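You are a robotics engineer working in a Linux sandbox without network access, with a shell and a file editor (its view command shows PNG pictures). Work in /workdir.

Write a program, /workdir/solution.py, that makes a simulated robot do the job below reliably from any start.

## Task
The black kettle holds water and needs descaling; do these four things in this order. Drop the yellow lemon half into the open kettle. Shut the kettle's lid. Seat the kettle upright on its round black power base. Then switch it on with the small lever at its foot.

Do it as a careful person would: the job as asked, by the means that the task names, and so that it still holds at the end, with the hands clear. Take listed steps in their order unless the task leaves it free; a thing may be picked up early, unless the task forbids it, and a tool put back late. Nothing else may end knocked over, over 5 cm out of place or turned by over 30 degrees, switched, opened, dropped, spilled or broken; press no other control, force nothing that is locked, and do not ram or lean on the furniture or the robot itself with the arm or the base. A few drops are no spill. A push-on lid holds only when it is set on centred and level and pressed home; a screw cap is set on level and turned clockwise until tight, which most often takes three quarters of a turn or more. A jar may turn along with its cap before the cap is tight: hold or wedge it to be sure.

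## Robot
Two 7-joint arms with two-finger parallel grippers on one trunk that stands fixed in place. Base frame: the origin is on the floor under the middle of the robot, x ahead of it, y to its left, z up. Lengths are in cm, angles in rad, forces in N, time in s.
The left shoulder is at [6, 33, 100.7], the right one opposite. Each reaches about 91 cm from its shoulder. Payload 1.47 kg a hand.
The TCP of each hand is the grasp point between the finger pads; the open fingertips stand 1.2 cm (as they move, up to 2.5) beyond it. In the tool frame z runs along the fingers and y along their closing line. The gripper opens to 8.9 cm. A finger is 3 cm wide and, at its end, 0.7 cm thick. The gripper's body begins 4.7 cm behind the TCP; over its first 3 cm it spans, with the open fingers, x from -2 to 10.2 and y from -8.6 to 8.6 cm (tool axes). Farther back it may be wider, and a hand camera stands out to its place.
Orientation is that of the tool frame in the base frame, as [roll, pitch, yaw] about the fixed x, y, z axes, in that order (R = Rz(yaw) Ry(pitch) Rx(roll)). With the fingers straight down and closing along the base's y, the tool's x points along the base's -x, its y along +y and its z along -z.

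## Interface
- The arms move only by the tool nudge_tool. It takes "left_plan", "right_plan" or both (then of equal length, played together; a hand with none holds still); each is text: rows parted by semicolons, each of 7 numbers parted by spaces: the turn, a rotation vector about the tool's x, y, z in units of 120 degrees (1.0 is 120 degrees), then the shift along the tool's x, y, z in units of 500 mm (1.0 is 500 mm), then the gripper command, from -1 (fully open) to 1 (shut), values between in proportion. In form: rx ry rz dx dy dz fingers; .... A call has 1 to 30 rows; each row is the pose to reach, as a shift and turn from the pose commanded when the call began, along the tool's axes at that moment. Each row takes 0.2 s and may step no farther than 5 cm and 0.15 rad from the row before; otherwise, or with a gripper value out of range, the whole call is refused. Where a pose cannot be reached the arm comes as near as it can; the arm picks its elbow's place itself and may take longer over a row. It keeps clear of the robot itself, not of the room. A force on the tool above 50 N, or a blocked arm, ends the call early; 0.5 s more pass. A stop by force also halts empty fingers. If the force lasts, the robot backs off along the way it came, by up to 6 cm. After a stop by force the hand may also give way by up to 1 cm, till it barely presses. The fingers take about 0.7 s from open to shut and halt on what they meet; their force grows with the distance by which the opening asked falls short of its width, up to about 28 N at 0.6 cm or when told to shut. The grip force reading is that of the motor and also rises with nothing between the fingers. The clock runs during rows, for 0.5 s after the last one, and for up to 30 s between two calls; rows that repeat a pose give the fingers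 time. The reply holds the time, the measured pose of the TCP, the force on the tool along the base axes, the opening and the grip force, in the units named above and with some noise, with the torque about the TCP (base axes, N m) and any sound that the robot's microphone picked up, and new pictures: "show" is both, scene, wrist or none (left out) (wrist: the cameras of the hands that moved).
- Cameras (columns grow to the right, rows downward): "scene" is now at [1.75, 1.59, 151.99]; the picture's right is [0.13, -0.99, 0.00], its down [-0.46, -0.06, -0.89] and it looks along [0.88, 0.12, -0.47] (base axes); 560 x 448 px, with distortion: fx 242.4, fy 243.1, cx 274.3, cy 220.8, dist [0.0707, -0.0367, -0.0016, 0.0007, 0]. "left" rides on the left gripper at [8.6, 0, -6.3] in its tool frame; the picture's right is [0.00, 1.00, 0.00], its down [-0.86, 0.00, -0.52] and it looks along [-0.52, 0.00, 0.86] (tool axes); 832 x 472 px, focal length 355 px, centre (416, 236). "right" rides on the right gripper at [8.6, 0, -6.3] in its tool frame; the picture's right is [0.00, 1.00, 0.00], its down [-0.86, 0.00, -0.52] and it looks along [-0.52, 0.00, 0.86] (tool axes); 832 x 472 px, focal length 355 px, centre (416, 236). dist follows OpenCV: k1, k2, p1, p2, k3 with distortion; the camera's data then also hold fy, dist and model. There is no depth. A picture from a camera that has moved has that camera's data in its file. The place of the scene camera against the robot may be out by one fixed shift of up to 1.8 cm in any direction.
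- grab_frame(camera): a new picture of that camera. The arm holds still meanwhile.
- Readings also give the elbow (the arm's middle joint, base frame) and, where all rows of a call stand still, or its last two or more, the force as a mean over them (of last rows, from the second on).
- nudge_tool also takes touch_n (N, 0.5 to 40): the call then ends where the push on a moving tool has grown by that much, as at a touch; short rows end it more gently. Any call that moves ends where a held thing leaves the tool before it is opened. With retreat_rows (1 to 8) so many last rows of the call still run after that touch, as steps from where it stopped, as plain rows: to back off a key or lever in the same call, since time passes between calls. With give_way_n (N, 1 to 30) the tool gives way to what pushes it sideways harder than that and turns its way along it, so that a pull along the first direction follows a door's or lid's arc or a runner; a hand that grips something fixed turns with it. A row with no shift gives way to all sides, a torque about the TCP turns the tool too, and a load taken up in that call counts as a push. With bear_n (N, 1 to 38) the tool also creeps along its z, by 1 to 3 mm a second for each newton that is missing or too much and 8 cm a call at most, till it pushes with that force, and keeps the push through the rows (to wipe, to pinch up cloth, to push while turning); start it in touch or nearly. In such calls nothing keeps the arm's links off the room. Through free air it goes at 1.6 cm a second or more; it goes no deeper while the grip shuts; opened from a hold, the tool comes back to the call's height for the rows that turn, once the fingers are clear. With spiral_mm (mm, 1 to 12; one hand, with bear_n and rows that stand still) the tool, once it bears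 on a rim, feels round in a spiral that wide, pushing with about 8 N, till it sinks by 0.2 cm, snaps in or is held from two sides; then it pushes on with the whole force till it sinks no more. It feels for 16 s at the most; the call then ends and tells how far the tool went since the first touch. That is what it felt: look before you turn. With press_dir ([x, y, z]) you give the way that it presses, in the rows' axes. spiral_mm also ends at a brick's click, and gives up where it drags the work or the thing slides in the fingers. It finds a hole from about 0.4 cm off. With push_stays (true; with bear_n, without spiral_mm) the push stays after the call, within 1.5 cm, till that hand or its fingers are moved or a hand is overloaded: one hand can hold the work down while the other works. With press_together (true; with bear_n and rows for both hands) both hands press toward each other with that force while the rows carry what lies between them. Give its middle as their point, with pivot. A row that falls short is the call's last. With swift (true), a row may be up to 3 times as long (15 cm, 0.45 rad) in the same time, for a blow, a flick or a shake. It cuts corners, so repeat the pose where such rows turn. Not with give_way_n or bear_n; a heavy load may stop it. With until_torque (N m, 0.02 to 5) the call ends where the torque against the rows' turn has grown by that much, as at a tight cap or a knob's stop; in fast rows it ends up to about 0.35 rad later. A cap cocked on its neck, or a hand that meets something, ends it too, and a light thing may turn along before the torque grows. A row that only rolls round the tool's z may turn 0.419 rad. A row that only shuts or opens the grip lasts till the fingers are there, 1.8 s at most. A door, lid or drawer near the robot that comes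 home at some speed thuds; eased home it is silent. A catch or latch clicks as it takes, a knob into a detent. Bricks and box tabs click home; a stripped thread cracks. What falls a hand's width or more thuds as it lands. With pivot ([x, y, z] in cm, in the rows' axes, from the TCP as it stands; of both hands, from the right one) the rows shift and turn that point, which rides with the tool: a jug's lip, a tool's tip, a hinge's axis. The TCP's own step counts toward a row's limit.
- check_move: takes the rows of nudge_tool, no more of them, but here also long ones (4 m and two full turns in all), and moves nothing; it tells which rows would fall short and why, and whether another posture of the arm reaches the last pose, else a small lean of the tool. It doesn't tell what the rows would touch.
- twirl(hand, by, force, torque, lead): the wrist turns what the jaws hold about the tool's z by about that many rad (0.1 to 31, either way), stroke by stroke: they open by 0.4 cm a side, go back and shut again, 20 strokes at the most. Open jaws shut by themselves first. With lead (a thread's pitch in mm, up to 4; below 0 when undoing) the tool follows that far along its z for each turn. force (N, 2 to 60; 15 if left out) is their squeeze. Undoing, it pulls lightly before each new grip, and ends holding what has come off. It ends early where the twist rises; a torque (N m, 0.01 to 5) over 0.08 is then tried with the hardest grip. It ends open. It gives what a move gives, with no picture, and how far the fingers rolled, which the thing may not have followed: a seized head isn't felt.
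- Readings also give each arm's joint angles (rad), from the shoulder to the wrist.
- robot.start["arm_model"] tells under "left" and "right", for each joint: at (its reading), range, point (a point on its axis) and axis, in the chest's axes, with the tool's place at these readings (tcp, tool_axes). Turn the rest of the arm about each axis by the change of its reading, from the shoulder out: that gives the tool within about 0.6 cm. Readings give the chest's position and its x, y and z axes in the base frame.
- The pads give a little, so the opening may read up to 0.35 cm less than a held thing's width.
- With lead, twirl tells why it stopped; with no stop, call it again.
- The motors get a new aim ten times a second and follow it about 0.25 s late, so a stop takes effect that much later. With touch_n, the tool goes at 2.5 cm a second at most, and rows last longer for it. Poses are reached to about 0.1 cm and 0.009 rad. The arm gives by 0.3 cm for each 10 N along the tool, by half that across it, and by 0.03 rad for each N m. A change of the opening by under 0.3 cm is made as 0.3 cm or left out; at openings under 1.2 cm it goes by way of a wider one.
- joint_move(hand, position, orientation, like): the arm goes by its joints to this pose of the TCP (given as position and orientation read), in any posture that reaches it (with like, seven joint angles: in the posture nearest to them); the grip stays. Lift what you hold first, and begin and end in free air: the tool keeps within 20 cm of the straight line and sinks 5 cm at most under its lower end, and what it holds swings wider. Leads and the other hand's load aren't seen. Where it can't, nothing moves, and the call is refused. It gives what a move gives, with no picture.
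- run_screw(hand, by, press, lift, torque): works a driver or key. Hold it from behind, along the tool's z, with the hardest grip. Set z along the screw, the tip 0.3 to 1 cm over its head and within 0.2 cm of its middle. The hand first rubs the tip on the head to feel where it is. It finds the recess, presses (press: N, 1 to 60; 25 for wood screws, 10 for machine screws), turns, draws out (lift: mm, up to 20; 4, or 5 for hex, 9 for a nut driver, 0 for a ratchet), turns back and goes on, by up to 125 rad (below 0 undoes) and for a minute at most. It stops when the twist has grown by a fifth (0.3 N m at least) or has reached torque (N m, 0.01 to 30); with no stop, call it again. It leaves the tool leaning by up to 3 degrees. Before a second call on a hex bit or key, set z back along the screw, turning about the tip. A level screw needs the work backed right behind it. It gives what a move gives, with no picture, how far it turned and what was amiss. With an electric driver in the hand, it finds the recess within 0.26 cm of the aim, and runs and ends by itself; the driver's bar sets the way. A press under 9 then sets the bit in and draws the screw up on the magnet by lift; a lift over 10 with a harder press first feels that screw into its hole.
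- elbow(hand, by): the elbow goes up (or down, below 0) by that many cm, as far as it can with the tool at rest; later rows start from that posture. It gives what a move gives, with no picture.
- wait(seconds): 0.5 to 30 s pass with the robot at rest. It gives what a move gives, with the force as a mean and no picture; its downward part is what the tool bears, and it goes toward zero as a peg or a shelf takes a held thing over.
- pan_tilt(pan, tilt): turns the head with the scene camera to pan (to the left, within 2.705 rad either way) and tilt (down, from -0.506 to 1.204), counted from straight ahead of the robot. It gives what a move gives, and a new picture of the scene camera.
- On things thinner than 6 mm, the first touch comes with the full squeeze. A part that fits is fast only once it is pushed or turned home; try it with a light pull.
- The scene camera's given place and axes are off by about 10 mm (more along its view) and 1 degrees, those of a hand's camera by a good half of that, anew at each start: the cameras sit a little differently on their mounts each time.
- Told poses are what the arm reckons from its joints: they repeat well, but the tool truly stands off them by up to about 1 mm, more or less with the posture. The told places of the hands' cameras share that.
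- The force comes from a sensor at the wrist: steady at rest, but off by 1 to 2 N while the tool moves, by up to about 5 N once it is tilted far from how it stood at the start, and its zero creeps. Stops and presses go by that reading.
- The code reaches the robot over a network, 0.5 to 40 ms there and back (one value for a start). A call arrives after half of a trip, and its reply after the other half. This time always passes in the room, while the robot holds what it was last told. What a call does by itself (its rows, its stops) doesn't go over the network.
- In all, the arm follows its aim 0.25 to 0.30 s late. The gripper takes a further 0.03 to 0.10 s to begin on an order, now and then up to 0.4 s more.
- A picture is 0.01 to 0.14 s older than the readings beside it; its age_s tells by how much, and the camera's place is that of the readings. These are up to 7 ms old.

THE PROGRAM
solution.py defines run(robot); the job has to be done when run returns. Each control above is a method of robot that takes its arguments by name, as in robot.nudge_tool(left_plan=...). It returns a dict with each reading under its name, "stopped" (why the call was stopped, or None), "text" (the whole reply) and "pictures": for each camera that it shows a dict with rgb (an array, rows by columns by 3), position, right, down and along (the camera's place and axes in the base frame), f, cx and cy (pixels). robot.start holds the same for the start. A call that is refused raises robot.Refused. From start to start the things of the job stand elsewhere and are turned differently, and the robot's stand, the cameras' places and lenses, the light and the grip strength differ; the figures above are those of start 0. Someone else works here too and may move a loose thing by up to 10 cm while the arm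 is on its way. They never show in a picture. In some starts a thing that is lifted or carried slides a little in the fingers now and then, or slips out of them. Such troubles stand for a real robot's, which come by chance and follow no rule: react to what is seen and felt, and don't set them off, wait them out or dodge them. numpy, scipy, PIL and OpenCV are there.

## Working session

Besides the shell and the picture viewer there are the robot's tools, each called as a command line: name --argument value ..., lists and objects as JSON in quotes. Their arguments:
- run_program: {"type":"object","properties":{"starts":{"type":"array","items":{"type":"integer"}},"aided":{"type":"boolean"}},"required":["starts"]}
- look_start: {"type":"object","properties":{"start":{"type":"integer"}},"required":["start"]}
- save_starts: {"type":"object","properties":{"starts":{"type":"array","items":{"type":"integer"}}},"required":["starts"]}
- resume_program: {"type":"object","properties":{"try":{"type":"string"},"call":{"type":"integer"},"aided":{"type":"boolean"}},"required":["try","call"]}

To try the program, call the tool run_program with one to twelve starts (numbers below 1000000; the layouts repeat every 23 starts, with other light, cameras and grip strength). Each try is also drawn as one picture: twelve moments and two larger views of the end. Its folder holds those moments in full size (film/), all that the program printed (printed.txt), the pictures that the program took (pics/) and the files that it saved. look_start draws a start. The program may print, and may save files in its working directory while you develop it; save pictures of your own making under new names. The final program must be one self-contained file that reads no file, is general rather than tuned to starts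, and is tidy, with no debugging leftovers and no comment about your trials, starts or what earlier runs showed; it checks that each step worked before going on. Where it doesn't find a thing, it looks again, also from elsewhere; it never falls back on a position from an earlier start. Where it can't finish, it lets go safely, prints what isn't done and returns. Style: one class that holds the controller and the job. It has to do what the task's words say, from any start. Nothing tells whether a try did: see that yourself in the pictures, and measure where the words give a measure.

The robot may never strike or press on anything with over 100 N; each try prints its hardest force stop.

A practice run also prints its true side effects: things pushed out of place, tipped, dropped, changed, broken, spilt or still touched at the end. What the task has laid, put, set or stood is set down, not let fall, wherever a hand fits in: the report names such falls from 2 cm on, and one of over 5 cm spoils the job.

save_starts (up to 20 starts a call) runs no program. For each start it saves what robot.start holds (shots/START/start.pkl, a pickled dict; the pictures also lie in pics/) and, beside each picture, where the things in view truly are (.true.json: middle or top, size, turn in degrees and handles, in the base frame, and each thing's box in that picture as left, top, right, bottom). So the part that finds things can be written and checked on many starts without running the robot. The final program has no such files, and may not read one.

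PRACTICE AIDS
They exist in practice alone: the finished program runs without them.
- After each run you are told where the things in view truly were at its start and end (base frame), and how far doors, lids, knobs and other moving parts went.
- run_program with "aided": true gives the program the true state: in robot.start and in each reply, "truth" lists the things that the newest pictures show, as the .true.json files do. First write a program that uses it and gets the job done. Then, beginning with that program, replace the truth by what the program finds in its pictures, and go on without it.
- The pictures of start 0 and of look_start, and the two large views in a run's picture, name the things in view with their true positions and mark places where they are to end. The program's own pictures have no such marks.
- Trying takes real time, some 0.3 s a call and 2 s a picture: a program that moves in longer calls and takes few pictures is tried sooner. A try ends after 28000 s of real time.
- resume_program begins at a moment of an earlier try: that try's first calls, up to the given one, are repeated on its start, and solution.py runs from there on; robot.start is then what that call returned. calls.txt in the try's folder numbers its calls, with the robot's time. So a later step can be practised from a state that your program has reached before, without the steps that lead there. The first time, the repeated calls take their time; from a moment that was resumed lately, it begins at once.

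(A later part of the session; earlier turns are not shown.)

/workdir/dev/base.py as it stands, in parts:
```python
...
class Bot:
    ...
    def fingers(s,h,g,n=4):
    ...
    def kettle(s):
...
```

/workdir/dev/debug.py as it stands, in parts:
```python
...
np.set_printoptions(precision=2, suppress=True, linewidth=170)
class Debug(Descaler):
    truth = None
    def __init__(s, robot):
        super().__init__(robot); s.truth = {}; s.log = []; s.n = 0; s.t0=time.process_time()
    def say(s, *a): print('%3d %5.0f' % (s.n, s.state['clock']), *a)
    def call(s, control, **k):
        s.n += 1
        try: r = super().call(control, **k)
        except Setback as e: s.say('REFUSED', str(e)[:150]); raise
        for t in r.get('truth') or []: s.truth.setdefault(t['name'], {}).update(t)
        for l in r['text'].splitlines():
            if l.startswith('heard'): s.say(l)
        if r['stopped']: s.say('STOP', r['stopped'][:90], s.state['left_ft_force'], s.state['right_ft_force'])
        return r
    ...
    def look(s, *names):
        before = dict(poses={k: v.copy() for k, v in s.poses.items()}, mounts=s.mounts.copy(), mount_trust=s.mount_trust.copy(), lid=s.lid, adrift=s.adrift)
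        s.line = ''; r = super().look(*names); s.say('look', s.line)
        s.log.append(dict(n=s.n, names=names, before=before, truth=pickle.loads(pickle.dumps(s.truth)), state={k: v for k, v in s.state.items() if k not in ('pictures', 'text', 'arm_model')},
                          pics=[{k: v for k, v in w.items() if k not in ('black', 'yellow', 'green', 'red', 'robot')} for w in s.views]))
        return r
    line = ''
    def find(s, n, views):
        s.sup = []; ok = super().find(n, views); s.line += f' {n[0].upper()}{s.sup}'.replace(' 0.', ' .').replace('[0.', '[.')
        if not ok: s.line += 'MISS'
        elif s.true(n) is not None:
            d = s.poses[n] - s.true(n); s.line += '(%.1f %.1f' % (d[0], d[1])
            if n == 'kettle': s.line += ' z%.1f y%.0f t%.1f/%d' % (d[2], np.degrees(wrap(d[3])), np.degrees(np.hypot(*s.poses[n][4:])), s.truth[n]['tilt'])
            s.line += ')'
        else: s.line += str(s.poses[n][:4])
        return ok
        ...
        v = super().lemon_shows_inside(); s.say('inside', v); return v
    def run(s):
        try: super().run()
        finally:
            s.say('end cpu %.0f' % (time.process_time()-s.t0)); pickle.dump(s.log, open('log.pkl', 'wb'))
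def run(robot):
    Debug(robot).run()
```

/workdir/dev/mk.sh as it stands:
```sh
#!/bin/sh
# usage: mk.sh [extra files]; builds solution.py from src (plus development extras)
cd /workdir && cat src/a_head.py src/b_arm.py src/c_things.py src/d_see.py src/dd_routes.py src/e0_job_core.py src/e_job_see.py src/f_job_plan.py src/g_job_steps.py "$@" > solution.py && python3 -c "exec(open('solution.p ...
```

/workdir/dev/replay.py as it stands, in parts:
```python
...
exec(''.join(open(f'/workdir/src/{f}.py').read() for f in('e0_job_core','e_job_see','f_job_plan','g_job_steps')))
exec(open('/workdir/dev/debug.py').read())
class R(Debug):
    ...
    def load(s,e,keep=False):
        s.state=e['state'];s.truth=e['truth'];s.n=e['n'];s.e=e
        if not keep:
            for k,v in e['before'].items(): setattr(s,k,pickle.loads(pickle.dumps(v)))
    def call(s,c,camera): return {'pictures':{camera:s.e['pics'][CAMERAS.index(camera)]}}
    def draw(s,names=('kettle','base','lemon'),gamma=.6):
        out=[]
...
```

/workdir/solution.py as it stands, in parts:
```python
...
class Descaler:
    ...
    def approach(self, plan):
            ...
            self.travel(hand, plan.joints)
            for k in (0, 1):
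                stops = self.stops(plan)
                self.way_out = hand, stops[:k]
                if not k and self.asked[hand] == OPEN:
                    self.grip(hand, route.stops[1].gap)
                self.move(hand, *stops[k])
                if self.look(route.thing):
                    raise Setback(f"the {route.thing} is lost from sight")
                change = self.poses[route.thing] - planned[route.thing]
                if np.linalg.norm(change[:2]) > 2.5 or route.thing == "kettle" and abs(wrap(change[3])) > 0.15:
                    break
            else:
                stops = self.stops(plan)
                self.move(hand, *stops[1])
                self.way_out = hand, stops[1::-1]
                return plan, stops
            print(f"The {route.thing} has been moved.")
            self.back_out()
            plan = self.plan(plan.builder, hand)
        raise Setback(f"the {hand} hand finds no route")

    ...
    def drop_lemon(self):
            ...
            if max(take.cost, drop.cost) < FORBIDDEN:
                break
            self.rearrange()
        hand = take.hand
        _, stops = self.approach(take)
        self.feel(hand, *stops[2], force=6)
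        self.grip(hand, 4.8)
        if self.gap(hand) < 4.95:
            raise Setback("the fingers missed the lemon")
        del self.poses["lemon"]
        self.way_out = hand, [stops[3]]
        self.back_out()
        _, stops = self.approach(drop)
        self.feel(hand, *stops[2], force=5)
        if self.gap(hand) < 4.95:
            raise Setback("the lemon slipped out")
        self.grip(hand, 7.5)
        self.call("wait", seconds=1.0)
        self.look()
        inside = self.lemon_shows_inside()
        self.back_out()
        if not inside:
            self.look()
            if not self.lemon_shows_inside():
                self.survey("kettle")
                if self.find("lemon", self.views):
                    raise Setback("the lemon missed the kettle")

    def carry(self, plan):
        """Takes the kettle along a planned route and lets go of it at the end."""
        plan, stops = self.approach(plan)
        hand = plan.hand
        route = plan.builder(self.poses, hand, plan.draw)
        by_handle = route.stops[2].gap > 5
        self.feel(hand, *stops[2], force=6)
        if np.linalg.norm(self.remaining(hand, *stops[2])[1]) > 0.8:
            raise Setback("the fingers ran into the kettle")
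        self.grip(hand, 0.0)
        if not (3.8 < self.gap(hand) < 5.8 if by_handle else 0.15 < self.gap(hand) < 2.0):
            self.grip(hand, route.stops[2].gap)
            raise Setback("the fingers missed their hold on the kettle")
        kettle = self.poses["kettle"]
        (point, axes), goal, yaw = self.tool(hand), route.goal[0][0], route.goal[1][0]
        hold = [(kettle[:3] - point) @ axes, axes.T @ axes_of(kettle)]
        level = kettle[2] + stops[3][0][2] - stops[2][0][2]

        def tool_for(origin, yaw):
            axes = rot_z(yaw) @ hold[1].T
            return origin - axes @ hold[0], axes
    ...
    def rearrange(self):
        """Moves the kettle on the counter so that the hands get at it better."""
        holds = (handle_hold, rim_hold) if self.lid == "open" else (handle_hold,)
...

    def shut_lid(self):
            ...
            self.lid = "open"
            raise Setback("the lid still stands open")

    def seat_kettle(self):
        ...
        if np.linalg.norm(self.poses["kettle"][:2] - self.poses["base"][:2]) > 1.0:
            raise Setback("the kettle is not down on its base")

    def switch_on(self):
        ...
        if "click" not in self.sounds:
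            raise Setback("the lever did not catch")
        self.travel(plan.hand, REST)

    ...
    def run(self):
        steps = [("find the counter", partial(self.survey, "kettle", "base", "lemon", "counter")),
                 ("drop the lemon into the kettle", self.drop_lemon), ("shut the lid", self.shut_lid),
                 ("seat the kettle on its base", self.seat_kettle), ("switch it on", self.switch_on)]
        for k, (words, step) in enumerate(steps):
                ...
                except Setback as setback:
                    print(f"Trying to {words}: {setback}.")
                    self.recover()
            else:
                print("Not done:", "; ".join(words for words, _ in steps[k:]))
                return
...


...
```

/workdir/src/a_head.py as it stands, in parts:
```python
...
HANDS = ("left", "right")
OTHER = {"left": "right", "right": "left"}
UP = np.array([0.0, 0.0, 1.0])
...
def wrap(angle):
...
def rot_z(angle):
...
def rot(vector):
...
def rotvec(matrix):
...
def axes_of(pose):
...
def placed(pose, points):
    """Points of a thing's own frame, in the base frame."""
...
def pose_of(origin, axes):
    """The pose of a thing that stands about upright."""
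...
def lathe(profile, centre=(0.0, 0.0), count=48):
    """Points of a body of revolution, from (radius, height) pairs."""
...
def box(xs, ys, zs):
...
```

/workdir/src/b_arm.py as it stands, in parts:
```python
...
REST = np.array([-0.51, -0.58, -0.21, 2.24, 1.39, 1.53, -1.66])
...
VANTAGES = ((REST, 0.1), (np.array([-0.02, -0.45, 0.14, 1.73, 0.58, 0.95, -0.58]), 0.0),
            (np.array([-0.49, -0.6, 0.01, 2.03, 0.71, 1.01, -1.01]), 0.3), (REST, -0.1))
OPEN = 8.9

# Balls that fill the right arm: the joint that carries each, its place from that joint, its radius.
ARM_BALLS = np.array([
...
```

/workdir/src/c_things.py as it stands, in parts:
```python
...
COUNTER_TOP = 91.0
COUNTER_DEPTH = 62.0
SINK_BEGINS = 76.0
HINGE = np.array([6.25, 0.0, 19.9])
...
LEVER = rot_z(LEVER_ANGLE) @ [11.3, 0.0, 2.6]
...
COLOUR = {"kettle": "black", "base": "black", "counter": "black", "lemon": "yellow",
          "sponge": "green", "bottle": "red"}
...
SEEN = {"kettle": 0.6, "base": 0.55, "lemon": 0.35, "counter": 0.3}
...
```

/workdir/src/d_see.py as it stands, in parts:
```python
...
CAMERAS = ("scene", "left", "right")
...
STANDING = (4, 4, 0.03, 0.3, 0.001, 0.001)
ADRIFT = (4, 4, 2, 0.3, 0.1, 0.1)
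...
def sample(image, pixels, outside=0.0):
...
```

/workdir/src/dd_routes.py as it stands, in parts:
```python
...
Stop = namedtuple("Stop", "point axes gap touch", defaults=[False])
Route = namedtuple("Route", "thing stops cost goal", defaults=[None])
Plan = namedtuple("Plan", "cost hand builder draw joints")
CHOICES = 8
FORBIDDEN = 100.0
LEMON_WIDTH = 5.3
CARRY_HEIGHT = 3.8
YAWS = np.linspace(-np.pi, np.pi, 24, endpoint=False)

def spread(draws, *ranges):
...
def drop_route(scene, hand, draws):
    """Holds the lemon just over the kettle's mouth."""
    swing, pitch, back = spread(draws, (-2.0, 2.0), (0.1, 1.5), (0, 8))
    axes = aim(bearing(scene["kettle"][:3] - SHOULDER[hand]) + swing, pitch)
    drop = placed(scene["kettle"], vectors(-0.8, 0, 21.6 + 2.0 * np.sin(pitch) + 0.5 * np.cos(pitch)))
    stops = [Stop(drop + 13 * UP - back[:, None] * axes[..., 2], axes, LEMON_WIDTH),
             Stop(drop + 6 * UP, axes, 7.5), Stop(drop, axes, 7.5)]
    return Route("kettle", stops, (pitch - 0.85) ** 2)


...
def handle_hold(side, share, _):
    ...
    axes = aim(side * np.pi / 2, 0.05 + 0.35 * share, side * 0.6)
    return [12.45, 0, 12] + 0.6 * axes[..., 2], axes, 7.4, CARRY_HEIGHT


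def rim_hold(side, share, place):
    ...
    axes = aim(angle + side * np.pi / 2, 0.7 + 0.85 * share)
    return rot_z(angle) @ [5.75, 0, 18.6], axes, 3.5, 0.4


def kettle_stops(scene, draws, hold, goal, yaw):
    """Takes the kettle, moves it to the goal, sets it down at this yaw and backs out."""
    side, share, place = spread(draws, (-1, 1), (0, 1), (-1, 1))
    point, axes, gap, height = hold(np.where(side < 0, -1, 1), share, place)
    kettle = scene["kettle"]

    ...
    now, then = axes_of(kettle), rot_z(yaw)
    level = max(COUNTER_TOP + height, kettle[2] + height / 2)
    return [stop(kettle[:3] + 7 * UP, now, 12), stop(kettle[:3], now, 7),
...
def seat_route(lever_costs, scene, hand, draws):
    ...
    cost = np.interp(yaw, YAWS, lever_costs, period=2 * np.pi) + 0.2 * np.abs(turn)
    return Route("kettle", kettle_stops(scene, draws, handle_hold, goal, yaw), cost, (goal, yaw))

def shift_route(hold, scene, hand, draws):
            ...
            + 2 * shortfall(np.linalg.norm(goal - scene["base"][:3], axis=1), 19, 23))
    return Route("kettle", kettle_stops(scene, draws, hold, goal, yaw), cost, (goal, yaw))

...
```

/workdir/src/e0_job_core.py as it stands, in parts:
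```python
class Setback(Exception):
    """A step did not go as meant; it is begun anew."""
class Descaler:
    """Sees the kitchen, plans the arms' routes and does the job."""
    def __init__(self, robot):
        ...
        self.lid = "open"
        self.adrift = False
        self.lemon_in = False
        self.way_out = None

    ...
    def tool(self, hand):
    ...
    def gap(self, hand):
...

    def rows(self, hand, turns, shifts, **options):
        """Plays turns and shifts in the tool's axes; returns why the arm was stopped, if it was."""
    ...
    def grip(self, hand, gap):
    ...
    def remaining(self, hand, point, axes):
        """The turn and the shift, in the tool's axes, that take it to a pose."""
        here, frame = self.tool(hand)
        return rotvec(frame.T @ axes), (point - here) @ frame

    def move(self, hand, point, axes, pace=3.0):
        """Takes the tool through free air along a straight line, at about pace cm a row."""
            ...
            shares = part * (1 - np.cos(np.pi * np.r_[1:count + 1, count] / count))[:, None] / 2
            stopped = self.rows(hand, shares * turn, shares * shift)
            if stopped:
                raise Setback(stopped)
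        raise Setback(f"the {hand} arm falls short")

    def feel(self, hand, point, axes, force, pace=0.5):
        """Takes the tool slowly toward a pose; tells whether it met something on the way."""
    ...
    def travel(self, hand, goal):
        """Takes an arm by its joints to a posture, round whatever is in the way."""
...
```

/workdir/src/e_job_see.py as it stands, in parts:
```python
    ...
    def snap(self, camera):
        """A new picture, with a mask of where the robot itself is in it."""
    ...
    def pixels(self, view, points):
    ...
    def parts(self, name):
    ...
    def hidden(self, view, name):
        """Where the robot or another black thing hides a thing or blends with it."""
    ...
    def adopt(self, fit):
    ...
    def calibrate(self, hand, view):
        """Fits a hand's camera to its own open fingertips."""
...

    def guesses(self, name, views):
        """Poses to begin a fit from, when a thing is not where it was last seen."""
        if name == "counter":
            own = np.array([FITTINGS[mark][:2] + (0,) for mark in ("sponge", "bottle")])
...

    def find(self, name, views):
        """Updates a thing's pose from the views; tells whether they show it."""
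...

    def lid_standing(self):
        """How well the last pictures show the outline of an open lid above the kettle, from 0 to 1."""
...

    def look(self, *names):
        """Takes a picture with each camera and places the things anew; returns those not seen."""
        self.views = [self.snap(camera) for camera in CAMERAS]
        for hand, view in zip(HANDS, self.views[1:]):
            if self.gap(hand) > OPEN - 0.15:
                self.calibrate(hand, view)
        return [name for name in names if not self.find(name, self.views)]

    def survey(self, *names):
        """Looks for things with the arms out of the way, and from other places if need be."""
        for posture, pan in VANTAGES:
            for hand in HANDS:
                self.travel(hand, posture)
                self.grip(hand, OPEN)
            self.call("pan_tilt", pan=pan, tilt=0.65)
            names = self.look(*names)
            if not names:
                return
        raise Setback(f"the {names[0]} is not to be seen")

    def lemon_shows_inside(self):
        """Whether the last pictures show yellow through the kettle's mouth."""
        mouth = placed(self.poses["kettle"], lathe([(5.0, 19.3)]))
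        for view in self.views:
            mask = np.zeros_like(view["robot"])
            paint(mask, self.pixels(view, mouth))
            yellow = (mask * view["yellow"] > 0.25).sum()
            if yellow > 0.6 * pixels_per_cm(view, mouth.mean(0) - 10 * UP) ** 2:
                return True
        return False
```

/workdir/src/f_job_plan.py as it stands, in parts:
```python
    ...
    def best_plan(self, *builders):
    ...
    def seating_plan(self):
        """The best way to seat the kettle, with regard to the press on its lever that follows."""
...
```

View /tmp/m.png

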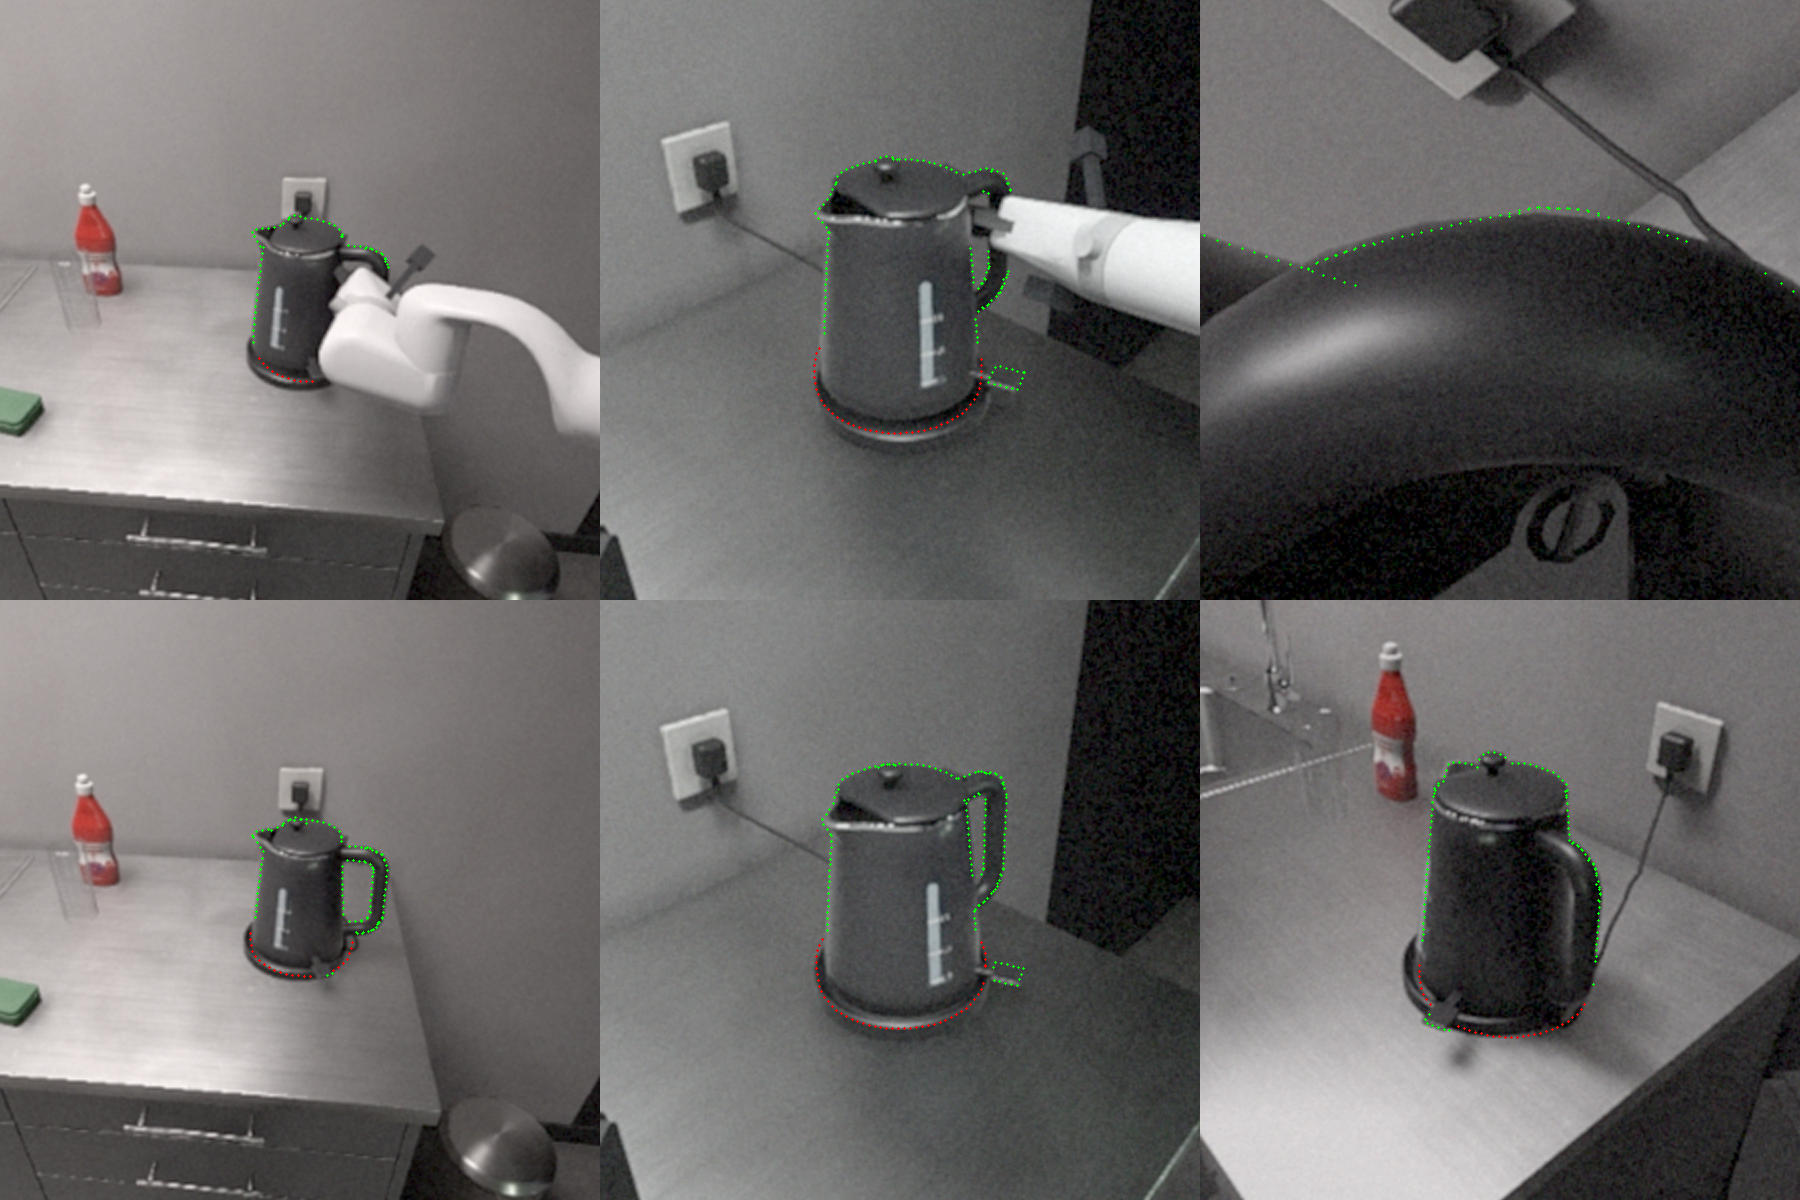

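View /tmp/m2.png

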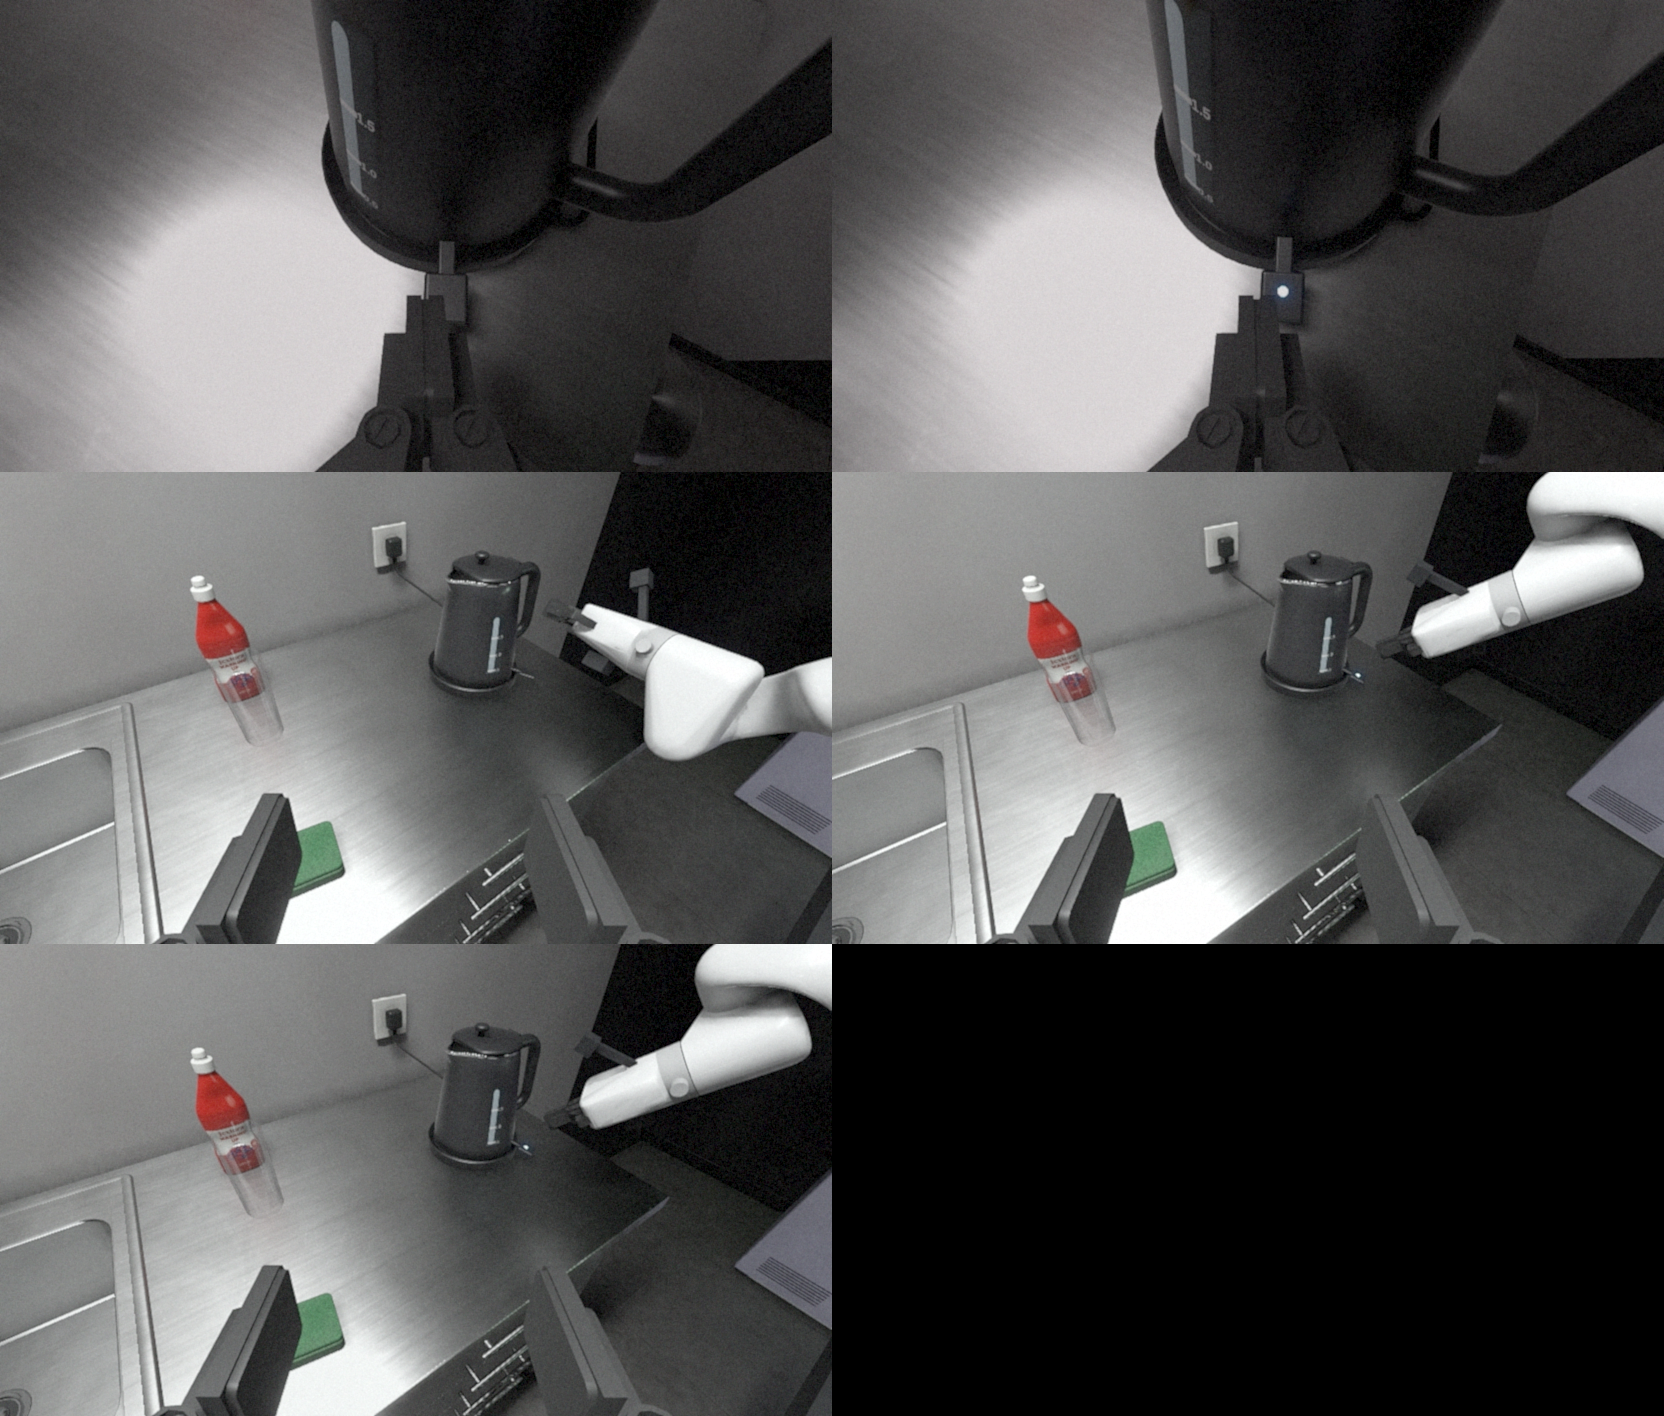

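```bash
cd /workdir && python3 - <<'E'
def sub(p,*pairs):
    s=open(p).read()
    for a,b in pairs:
        assert a in s,(p,a[:60]); s=s.replace(a,b)
    open(p,'w').write(s)
sub('src/b_arm.py',("OPEN = 8.9\n","OPEN = 8.9\nGIVE_PER_TORQUE = 0.03\n"))
sub('src/e0_job_core.py',("        self.adrift = False\n        self.lemon_in = False\n","        self.hold = None\n"),
('''        return rotvec(frame.T @ axes), (point - here) @ frame
''','''        unloaded = rot(-GIVE_PER_TORQUE * np.array(self.state[hand + "_moment"])) @ frame
        return rotvec(axes @ frame.T) @ unloaded, (point - here) @ unloaded
'''),
('''    def rows(self''','''    def force(self, hand):
        return np.array(self.state[hand + "_ft_force"])

    def rows(self'''),
("def move(self, hand, point, axes, pace=3.0):","def move(self, hand, point, axes, pace=3.0, **options):"),
('''            stopped = self.rows(hand, shares * turn, shares * shift)
            if stopped:
                raise Setback(stopped)
''','''            stopped = self.rows(hand, shares * turn, shares * shift, **options)
            if stopped or np.linalg.norm(self.force(hand)) > 24:
                raise Setback(stopped or f"the {hand} hand presses on something")
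'''))
s=open('src/e_job_see.py').read()
i=s.index("    def find(self");j=s.index("    def lid_standing")
s=s[:i]+'''    def find(self, name):
        """Updates a thing's pose from the last pictures; tells whether they show it."""
        fit = partial(self.fit, self.parts(name), COLOUR[name], self.views,
                      [self.hidden(view, name) for view in self.views])
        last, fits = self.poses.get(name), []
        if last is not None:
            adrift = name == "kettle" and (self.hold or self.apart("kettle", "base") < 16.5)
            fits.append(fit(last, ADRIFT) if adrift else fit(last * [1, 1, 0, 1, 0, 0] + ON_COUNTER, STANDING))
        if not fits or fits[0]["support"] < 0.68 and not (name == "kettle" and self.hold):
            for pose in self.guesses(name):
                fits.append(fit(pose, STANDING))
                fits[-1]["support"] -= 0.05 * (last is not None)
        # Under a hovering kettle the base's outline is unclear: only a plain move of it counts.
        if name == "base" and self.hold and self.apart("kettle", "base") < 14:
            fits = [each for each in fits if np.linalg.norm(each["pose"][:2] - last[:2]) > 4]
        best = max(fits, key=lambda each: each["support"], default={"support": 0})
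        if best["support"] < SEEN[name]:
            return False
        self.poses[name] = best["pose"]
        self.adopt(best)
        return True

    def apart(self, one, other):
        if one in self.poses and other in self.poses:
            return np.linalg.norm(self.poses[one][:2] - self.poses[other][:2])
        return np.inf

'''+s[j:]
s=s.replace("def guesses(self, name, views):\n        \"\"\"Poses to begin a fit from, when a thing is not where it was last seen.\"\"\"\n","def guesses(self, name):\n        \"\"\"Poses to begin a fit from, when a thing is not where it was last seen.\"\"\"\n        views = self.views\n")
i=s.index("    def look(self");j=s.index("    def lemon_shows_inside")
s=s[:i]+'''    def look(self, *names):
        """Takes a picture with each camera and places the things anew; returns the names not seen."""
        self.views = [self.snap(camera) for camera in CAMERAS]
        for hand, view in zip(HANDS, self.views[1:]):
            if self.gap(hand) > OPEN - 0.15:
                self.calibrate(hand, view)
        wanted = [name for name in SEEN if name in names or name in self.poses and name != "counter"]
        if self.hold:
            self.follow_hand()
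        missing = [name for name in wanted if not self.find(name)]
        if self.hold:
            self.note_hold(self.hold.hand)
        return [name for name in missing if name in names]

    def note_hold(self, hand):
        """Notes how the kettle sits in a hand."""
        (point, axes), kettle = self.tool(hand), self.poses["kettle"]
        self.hold = Hold(hand, (kettle[:3] - point) @ axes, axes.T @ axes_of(kettle))

    def follow_hand(self):
        point, axes = self.tool(self.hold.hand)
        self.poses["kettle"] = pose_of(point + axes @ self.hold.offset, axes @ self.hold.axes)

    def survey(self, *names):
        """Looks for things with the arms out of the way, and from other places if need be."""
        for posture, pan in VANTAGES:
            for hand in HANDS:
                self.travel(hand, posture)
                self.grip(hand, OPEN)
            self.call("pan_tilt", pan=pan, tilt=0.65)
            names = self.look(*names)
            if "kettle" in names and self.lid == "open":
                self.lid = "shut"
                names = [name for name in names if not self.find(name)]
                self.lid = "open"
            if not names:
                self.lid = "open" if self.lid_standing() > 0.35 else "shut"
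                return
        raise Setback(f"the {names[0]} is not to be seen")

'''+s[j:]
s+='''    def lamp_glow(self):
        """By how much the brightest spot on the lever outshines a ring round it, in the last pictures."""
        glow = 0.0
        grid = box(np.linspace(-0.9, 0.9, 13), np.linspace(-0.9, 0.9, 13), [-0.4, -0.9]) + LEVER
        spots = placed(self.poses["kettle"], grid)
        for view in self.views:
            blue = cv2.GaussianBlur(view["rgb"][..., 2].astype(np.float32), (0, 0), 0.7)
            ring = sample(blue, self.pixels(view, spots[:, None] + lathe([(0.95, 0)], count=10)), 255.0)
            glow = max(glow, (sample(blue, self.pixels(view, spots)) - np.sort(ring)[:, -3]).max())
        return glow

'''
open('src/e_job_see.py','w').write(s)
sub('src/c_things.py',("COUNTER_DEPTH = 62.0\n","ON_COUNTER = np.array([0, 0, COUNTER_TOP, 0, 0, 0])\nCOUNTER_DEPTH = 62.0\n"))
sub('src/dd_routes.py',('CHOICES = 8\n','Hold = namedtuple("Hold", "hand offset axes")\nCHOICES = 8\n'),
("CARRY_HEIGHT = 3.8\n","CARRY_HEIGHT = 4.2\nSLIDE_HEIGHT = 1.1\n"),
("axes, 7.4, CARRY_HEIGHT","axes, 7.4"),("axes, 3.5, 0.4","axes, 3.5"),
("def kettle_stops(scene, draws, hold, goal, yaw):","def kettle_stops(scene, draws, hold, height, goal, yaw):"),
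("point, axes, gap, height = hold","point, axes, gap = hold"),
("draws, handle_hold, goal, yaw)","draws, handle_hold, CARRY_HEIGHT, goal, yaw)"),
('''    return Route("kettle", kettle_stops(scene, draws, hold, goal, yaw), cost, (goal, yaw))''',
'''    cost = cost + 3 * (hold is rim_hold)
    return Route("kettle", kettle_stops(scene, draws, hold, SLIDE_HEIGHT, goal, yaw), cost, (goal, yaw))'''),
("max(COUNTER_TOP + height, kettle[2] + height / 2)","max(COUNTER_TOP + height, kettle[2] + SLIDE_HEIGHT)"),
('''    swing, pitch, back = spread(draws, (-2.0, 2.0), (0.1, 1.5), (0, 8))''','''    swing, pitch, back, extra = spread(draws, (-2.0, 2.0), (0.1, 1.5), (0, 8), (-4, 10))
    extra = np.maximum(extra, 0)'''),
('''21.6 + 2.0 * np.sin(pitch) + 0.5 * np.cos(pitch)))
    stops = [Stop(drop + 13 * UP - back[:, None] * axes[..., 2], axes, LEMON_WIDTH),
             Stop(drop + 6 * UP, axes, 7.5), Stop(drop, axes, 7.5)]
    return Route("kettle", stops, (pitch - 0.85) ** 2)''','''21.6 + 2.0 * np.sin(pitch) + 0.5 * np.cos(pitch)))
    stops = [Stop(drop + 14 * UP - back[:, None] * axes[..., 2], axes, LEMON_WIDTH),
             Stop(drop + (6 + 0.6 * extra[:, None]) * UP, axes, 7.5), Stop(drop + extra[:, None] * UP, axes, 7.5)]
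    return Route("kettle", stops, (pitch - 0.85) ** 2 + 0.5 * extra)'''))
E
cat > src/g_job_steps.py <<'E'
    # ---------------------------------------------------------------- the job

    def route(self, plan):
        """A plan's route, for the things as they were last seen."""
        return plan.builder(self.poses, plan.hand, plan.draw)

    def stops(self, plan):
        return [(stop.point[0], stop.axes[0]) for stop in self.route(plan).stops]

    def moved(self, name, before):
        change = self.poses[name] - before
        return np.linalg.norm(change[:2]) > 2.5 or name == "kettle" and abs(wrap(change[3])) > 0.15

    def approach(self, plan):
        """Brings the hand to a route's entry, watching the things; plans anew if one is moved."""
        hand = plan.hand
        for _ in range(4):
            if plan.cost >= FORBIDDEN:
                break
            route, before = self.route(plan), dict(self.poses)
            self.travel(OTHER[hand], REST)
            self.travel(hand, plan.joints)
            if self.asked[hand] != LEMON_GRIP:
                self.grip(hand, route.stops[1].gap)
            for k in (0, 1):
                stops = self.stops(plan)
                self.way_out = hand, stops[:k]
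                self.move(hand, *stops[k])
                if self.look(route.thing):
                    raise Setback(f"the {route.thing} is lost from sight")
                if any(self.moved(name, pose) for name, pose in before.items()):
                    break
            else:
                stops = self.stops(plan)
                self.move(hand, *stops[1])
                self.way_out = hand, stops[1::-1]
                return plan
            print("Something has been moved; planning anew.")
            self.back_out()
            plan = self.plan(plan.builder, hand)
        raise Setback(f"the {hand} hand finds no route")

    def back_out(self):
        if self.way_out:
            (hand, stops), self.way_out = self.way_out, None
            for stop in stops:
                self.move(hand, *stop)

    def drop_lemon(self):
        if self.lid != "open":
            raise Setback("the lid is not open")
        for _ in range(3):
            plans = [(self.plan(take_route, hand), self.plan(drop_route, hand)) for hand in HANDS]
            take, drop = min(plans, key=lambda pair: pair[0].cost + pair[1].cost)
            if max(take.cost, drop.cost) < FORBIDDEN:
                break
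            self.rearrange()
        hand = take.hand
        stops = self.stops(self.approach(take))
        self.feel(hand, *stops[2], force=6)
        self.grip(hand, LEMON_GRIP)
        if self.gap(hand) < LEMON_GRIP + 0.15:
            self.grip(hand, OPEN)
            raise Setback("the fingers missed the lemon")
        del self.poses["lemon"]
        self.way_out = hand, [stops[3]]
        self.back_out()
        drop = self.approach(self.plan(drop_route, hand))
        self.feel(hand, *self.stops(drop)[2], force=5)
        self.look("kettle")
        if np.linalg.norm(self.remaining(hand, *self.stops(drop)[2])[1]) > 1.2:
            self.back_out()
            self.feel(hand, *self.stops(self.approach(self.plan(drop_route, hand)))[2], force=5)
        if self.gap(hand) < LEMON_GRIP + 0.15:
            raise Setback("the lemon slipped out")
        self.grip(hand, 7.5)
        self.call("wait", seconds=1.0)
        self.look()
        inside = self.lemon_shows_inside()
        self.back_out()
        self.survey("kettle", "base")
        if not inside and self.find("lemon"):
            raise Setback("the lemon missed the kettle")

    def bring(self, origin, yaw, pace):
        """Moves the held kettle, upright, in short stretches; returns the tool's pose at the end."""
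        hand = self.hold.hand
        axes = rot_z(yaw) @ self.hold.axes.T
        self.move(hand, origin - axes @ self.hold.offset, axes, pace, touch_n=16)
        self.follow_hand()

    def carry(self, plan):
        """Takes the kettle along a planned route and lets go of it at the end."""
        plan = self.approach(plan)
        hand, route, stops = plan.hand, self.route(plan), self.stops(plan)
        opening = route.stops[2].gap
        self.feel(hand, *stops[2], force=6)
        if np.linalg.norm(self.remaining(hand, *stops[2])[1]) > 0.8:
            raise Setback("the fingers ran into the kettle")
        unloaded = self.force(hand)[2]
        self.grip(hand, 0.0)
        if not opening - 3.6 < self.gap(hand) < opening - 1.5 or self.gap(hand) < 0.2:
            self.grip(hand, opening)
            raise Setback("the fingers missed their hold on the kettle")
        self.note_hold(hand)
        start, first = self.poses["kettle"], self.hold
        goal, yaw = route.goal[0][0], route.goal[1][0]
        level = start[2] + stops[3][0][2] - stops[2][0][2]
        seating = goal[2] > COUNTER_TOP + 1

        def check():
            self.look()
            if np.linalg.norm(self.hold.offset - first.offset) > 2.5 or seating and unloaded - self.force(hand)[2] < 7:
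                raise Setback("the kettle has slipped in the fingers")
            if seating:
                if np.linalg.norm(self.poses["base"][:2] - goal[:2]) > 4:
                    raise Setback("the base has been moved")
                goal[:2] = self.poses["base"][:2]

        try:
            self.bring(np.r_[start[:2], level], start[3], pace=0.8)
            check()
            share = 1 - 18 / max(np.linalg.norm(goal[:2] - start[:2]), 18)
            for part in (share, 1.0) if seating and share > 0.2 else (1.0,):
                self.bring(np.r_[start[:2] + part * (goal[:2] - start[:2]), level],
                           start[3] + part * (yaw - start[3]), pace=1.5)
                check()
            self.bring(np.r_[goal[:2], min(level, goal[2] + 1.3)], yaw, pace=0.8)
        except Setback:
            if unloaded - self.force(hand)[2] > 7:
                self.bring(np.r_[start[:2], level], start[3], pace=1.5)
            raise
        finally:
            self.set_down(unloaded, opening)
        self.back_out()
        self.survey("kettle", "base")

    def set_down(self, unloaded, opening):
        """Lowers the held kettle until it stands, and opens the fingers."""
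        hand = self.hold.hand
        for _ in range(3):
            if unloaded - self.force(hand)[2] > 5.5:
                point, axes = self.tool(hand)
                self.feel(hand, point - 3 * UP, axes, force=max(unloaded - self.force(hand)[2] - 4, 3), pace=0.15)
        self.follow_hand()
        self.hold = None
        self.grip(hand, opening)
        point, axes = self.tool(hand)
        self.way_out = hand, [(point - 7 * axes[:, 2], axes), (point - 12 * axes[:, 2] + 7 * UP, axes)]

    def rearrange(self):
        """Moves the kettle on the counter so that the hands get at it better."""
        holds = (handle_hold, rim_hold) if self.lid == "open" else (handle_hold,)
        self.carry(self.best_plan(*(partial(shift_route, hold) for hold in holds)))

    def shut_lid(self):
        for _ in range(3):
            if self.lid == "open" and max(self.best_plan(lid_route).cost, self.seating_plan().cost) > 7:
                self.rearrange()
            else:
                break
        if self.lid == "open":
            plan = self.approach(self.best_plan(lid_route))
            stops = self.stops(plan)
            self.feel(plan.hand, *stops[2], force=8)
            self.way_out = plan.hand, [stops[3]]
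            self.back_out()
            self.lid = "shut"
            self.survey("kettle", "base")
        if self.lid == "open":
            raise Setback("the lid still stands open")

    def seated(self):
        return self.apart("kettle", "base") < 1.1 and np.hypot(*self.poses["kettle"][4:]) < 0.06

    def seat_kettle(self):
        if not self.seated():
            plan = self.seating_plan()
            for _ in range(2):
                if plan.cost >= FORBIDDEN:
                    self.rearrange()
                    plan = self.seating_plan()
            self.carry(plan)
        if not self.seated():
            raise Setback("the kettle is not down on its base")

    def switch_on(self):
        plan = self.approach(self.best_plan(lever_route))
        point, axes = self.stops(plan)[2]
        self.sounds = ""
        self.feel(plan.hand, point - 0.8 * UP, axes, force=5, pace=0.2)
        self.back_out()
        self.look()
        self.lamp_glow()
        if "click" not in self.sounds:
            raise Setback("the lever did not catch")
        self.travel(plan.hand, REST)

    def run(self):
        steps = [("drop the lemon into the kettle", self.drop_lemon, ["lemon"]), ("shut the lid", self.shut_lid, []),
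                 ("seat the kettle on its base", self.seat_kettle, []), ("switch it on", self.switch_on, [])]
        for k, (words, step, needs) in enumerate(steps):
            for attempt in range(5):
                try:
                    self.back_out()
                    if attempt or not k:
                        self.survey("kettle", "base", *needs, *{"counter"} - set(self.poses))
                    step()
                    break
                except Setback as setback:
                    print(f"Trying to {words}: {setback}.")
            else:
                print("Not done:", "; ".join(step[0] for step in steps[k:]))
                return
        print("Done.")


def run(robot):
    Descaler(robot).run()
E
sed -i 's/^LEMON_WIDTH = 5.3/LEMON_WIDTH = 5.3\nLEMON_GRIP = 4.8/' src/dd_routes.py
python3 - <<'E'
p='/workdir/dev/debug.py';s=open(p).read()
s=s.replace("adrift=s.adrift","hold=s.hold and tuple(s.hold)").replace("def find(s, n, views):","def find(s, n):").replace("super().find(n, views)","super().find(n)")
s=s.replace("s.line += f' {n[0].upper()}{s.sup}'.replace(' 0.', ' .').replace('[0.', '[.')","s.line += f' {n[0].upper()}' + '/'.join('%d' % (100*v) for v in s.sup[:1] + sorted(s.sup[1:])[-1:])")
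s=s.replace("s.line += '(%.1f %.1f' % (d[0], d[1])","s.line += '(%.1f %.1f' % (d[0], d[1])")
s=s.replace("    def run(s):","    def lamp_glow(s):\n        v = super().lamp_glow(); s.say('lamp %.0f' % v); return v\n    def run(s):",1)
s=s.replace("        if r['stopped']:","        s.calls.append((s.n, control, {a: b for a, b in k.items() if 'plan' not in a}, {a: b for a, b in s.state.items() if a not in ('pictures', 'arm_model')}))\n        if r['stopped']:")
s=s.replace("s.log = []; s.n = 0;","s.log = []; s.calls = []; s.n = 0;").replace("pickle.dump(s.log, open('log.pkl', 'wb'))","pickle.dump(s.log, open('log.pkl', 'wb')); pickle.dump(s.calls, open('calls.pkl', 'wb'))")
# long log to a file, only the program's own lines to the screen
s=s.replace("    def say(s, *a): print('%3d %5.0f' % (s.n, s.state['clock']), *a)","    def say(s, *a): print('%3d %5.0f' % (s.n, s.state['clock']), *a, file=OUT, flush=True)")
s=s.replace("class Debug(","import sys, builtins\nOUT = sys.stdout\ndef print(*a, **k):\n    builtins.print(*a, **k)\n    if 'file' not in k and OUT is not sys.stdout: builtins.print('>>>>>>>>>', *a, file=OUT, flush=True)\nclass Debug(")
s=s.replace("def run(robot):\n","def run(robot):\n    global OUT; OUT = open('trace.txt', 'w')\n")
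open(p,'w').write(s)
p='/workdir/dev/replay.py';s=open(p).read()
s=s.replace("setattr(s,k,pickle.loads(pickle.dumps(v)))\n","setattr(s,k,pickle.loads(pickle.dumps(v)))\n            if s.hold: s.hold=Hold(*s.hold)\n")
open(p,'w').write(s)
E
dev/mk.sh dev/debug.py
```

```text
1341 solution.py
```

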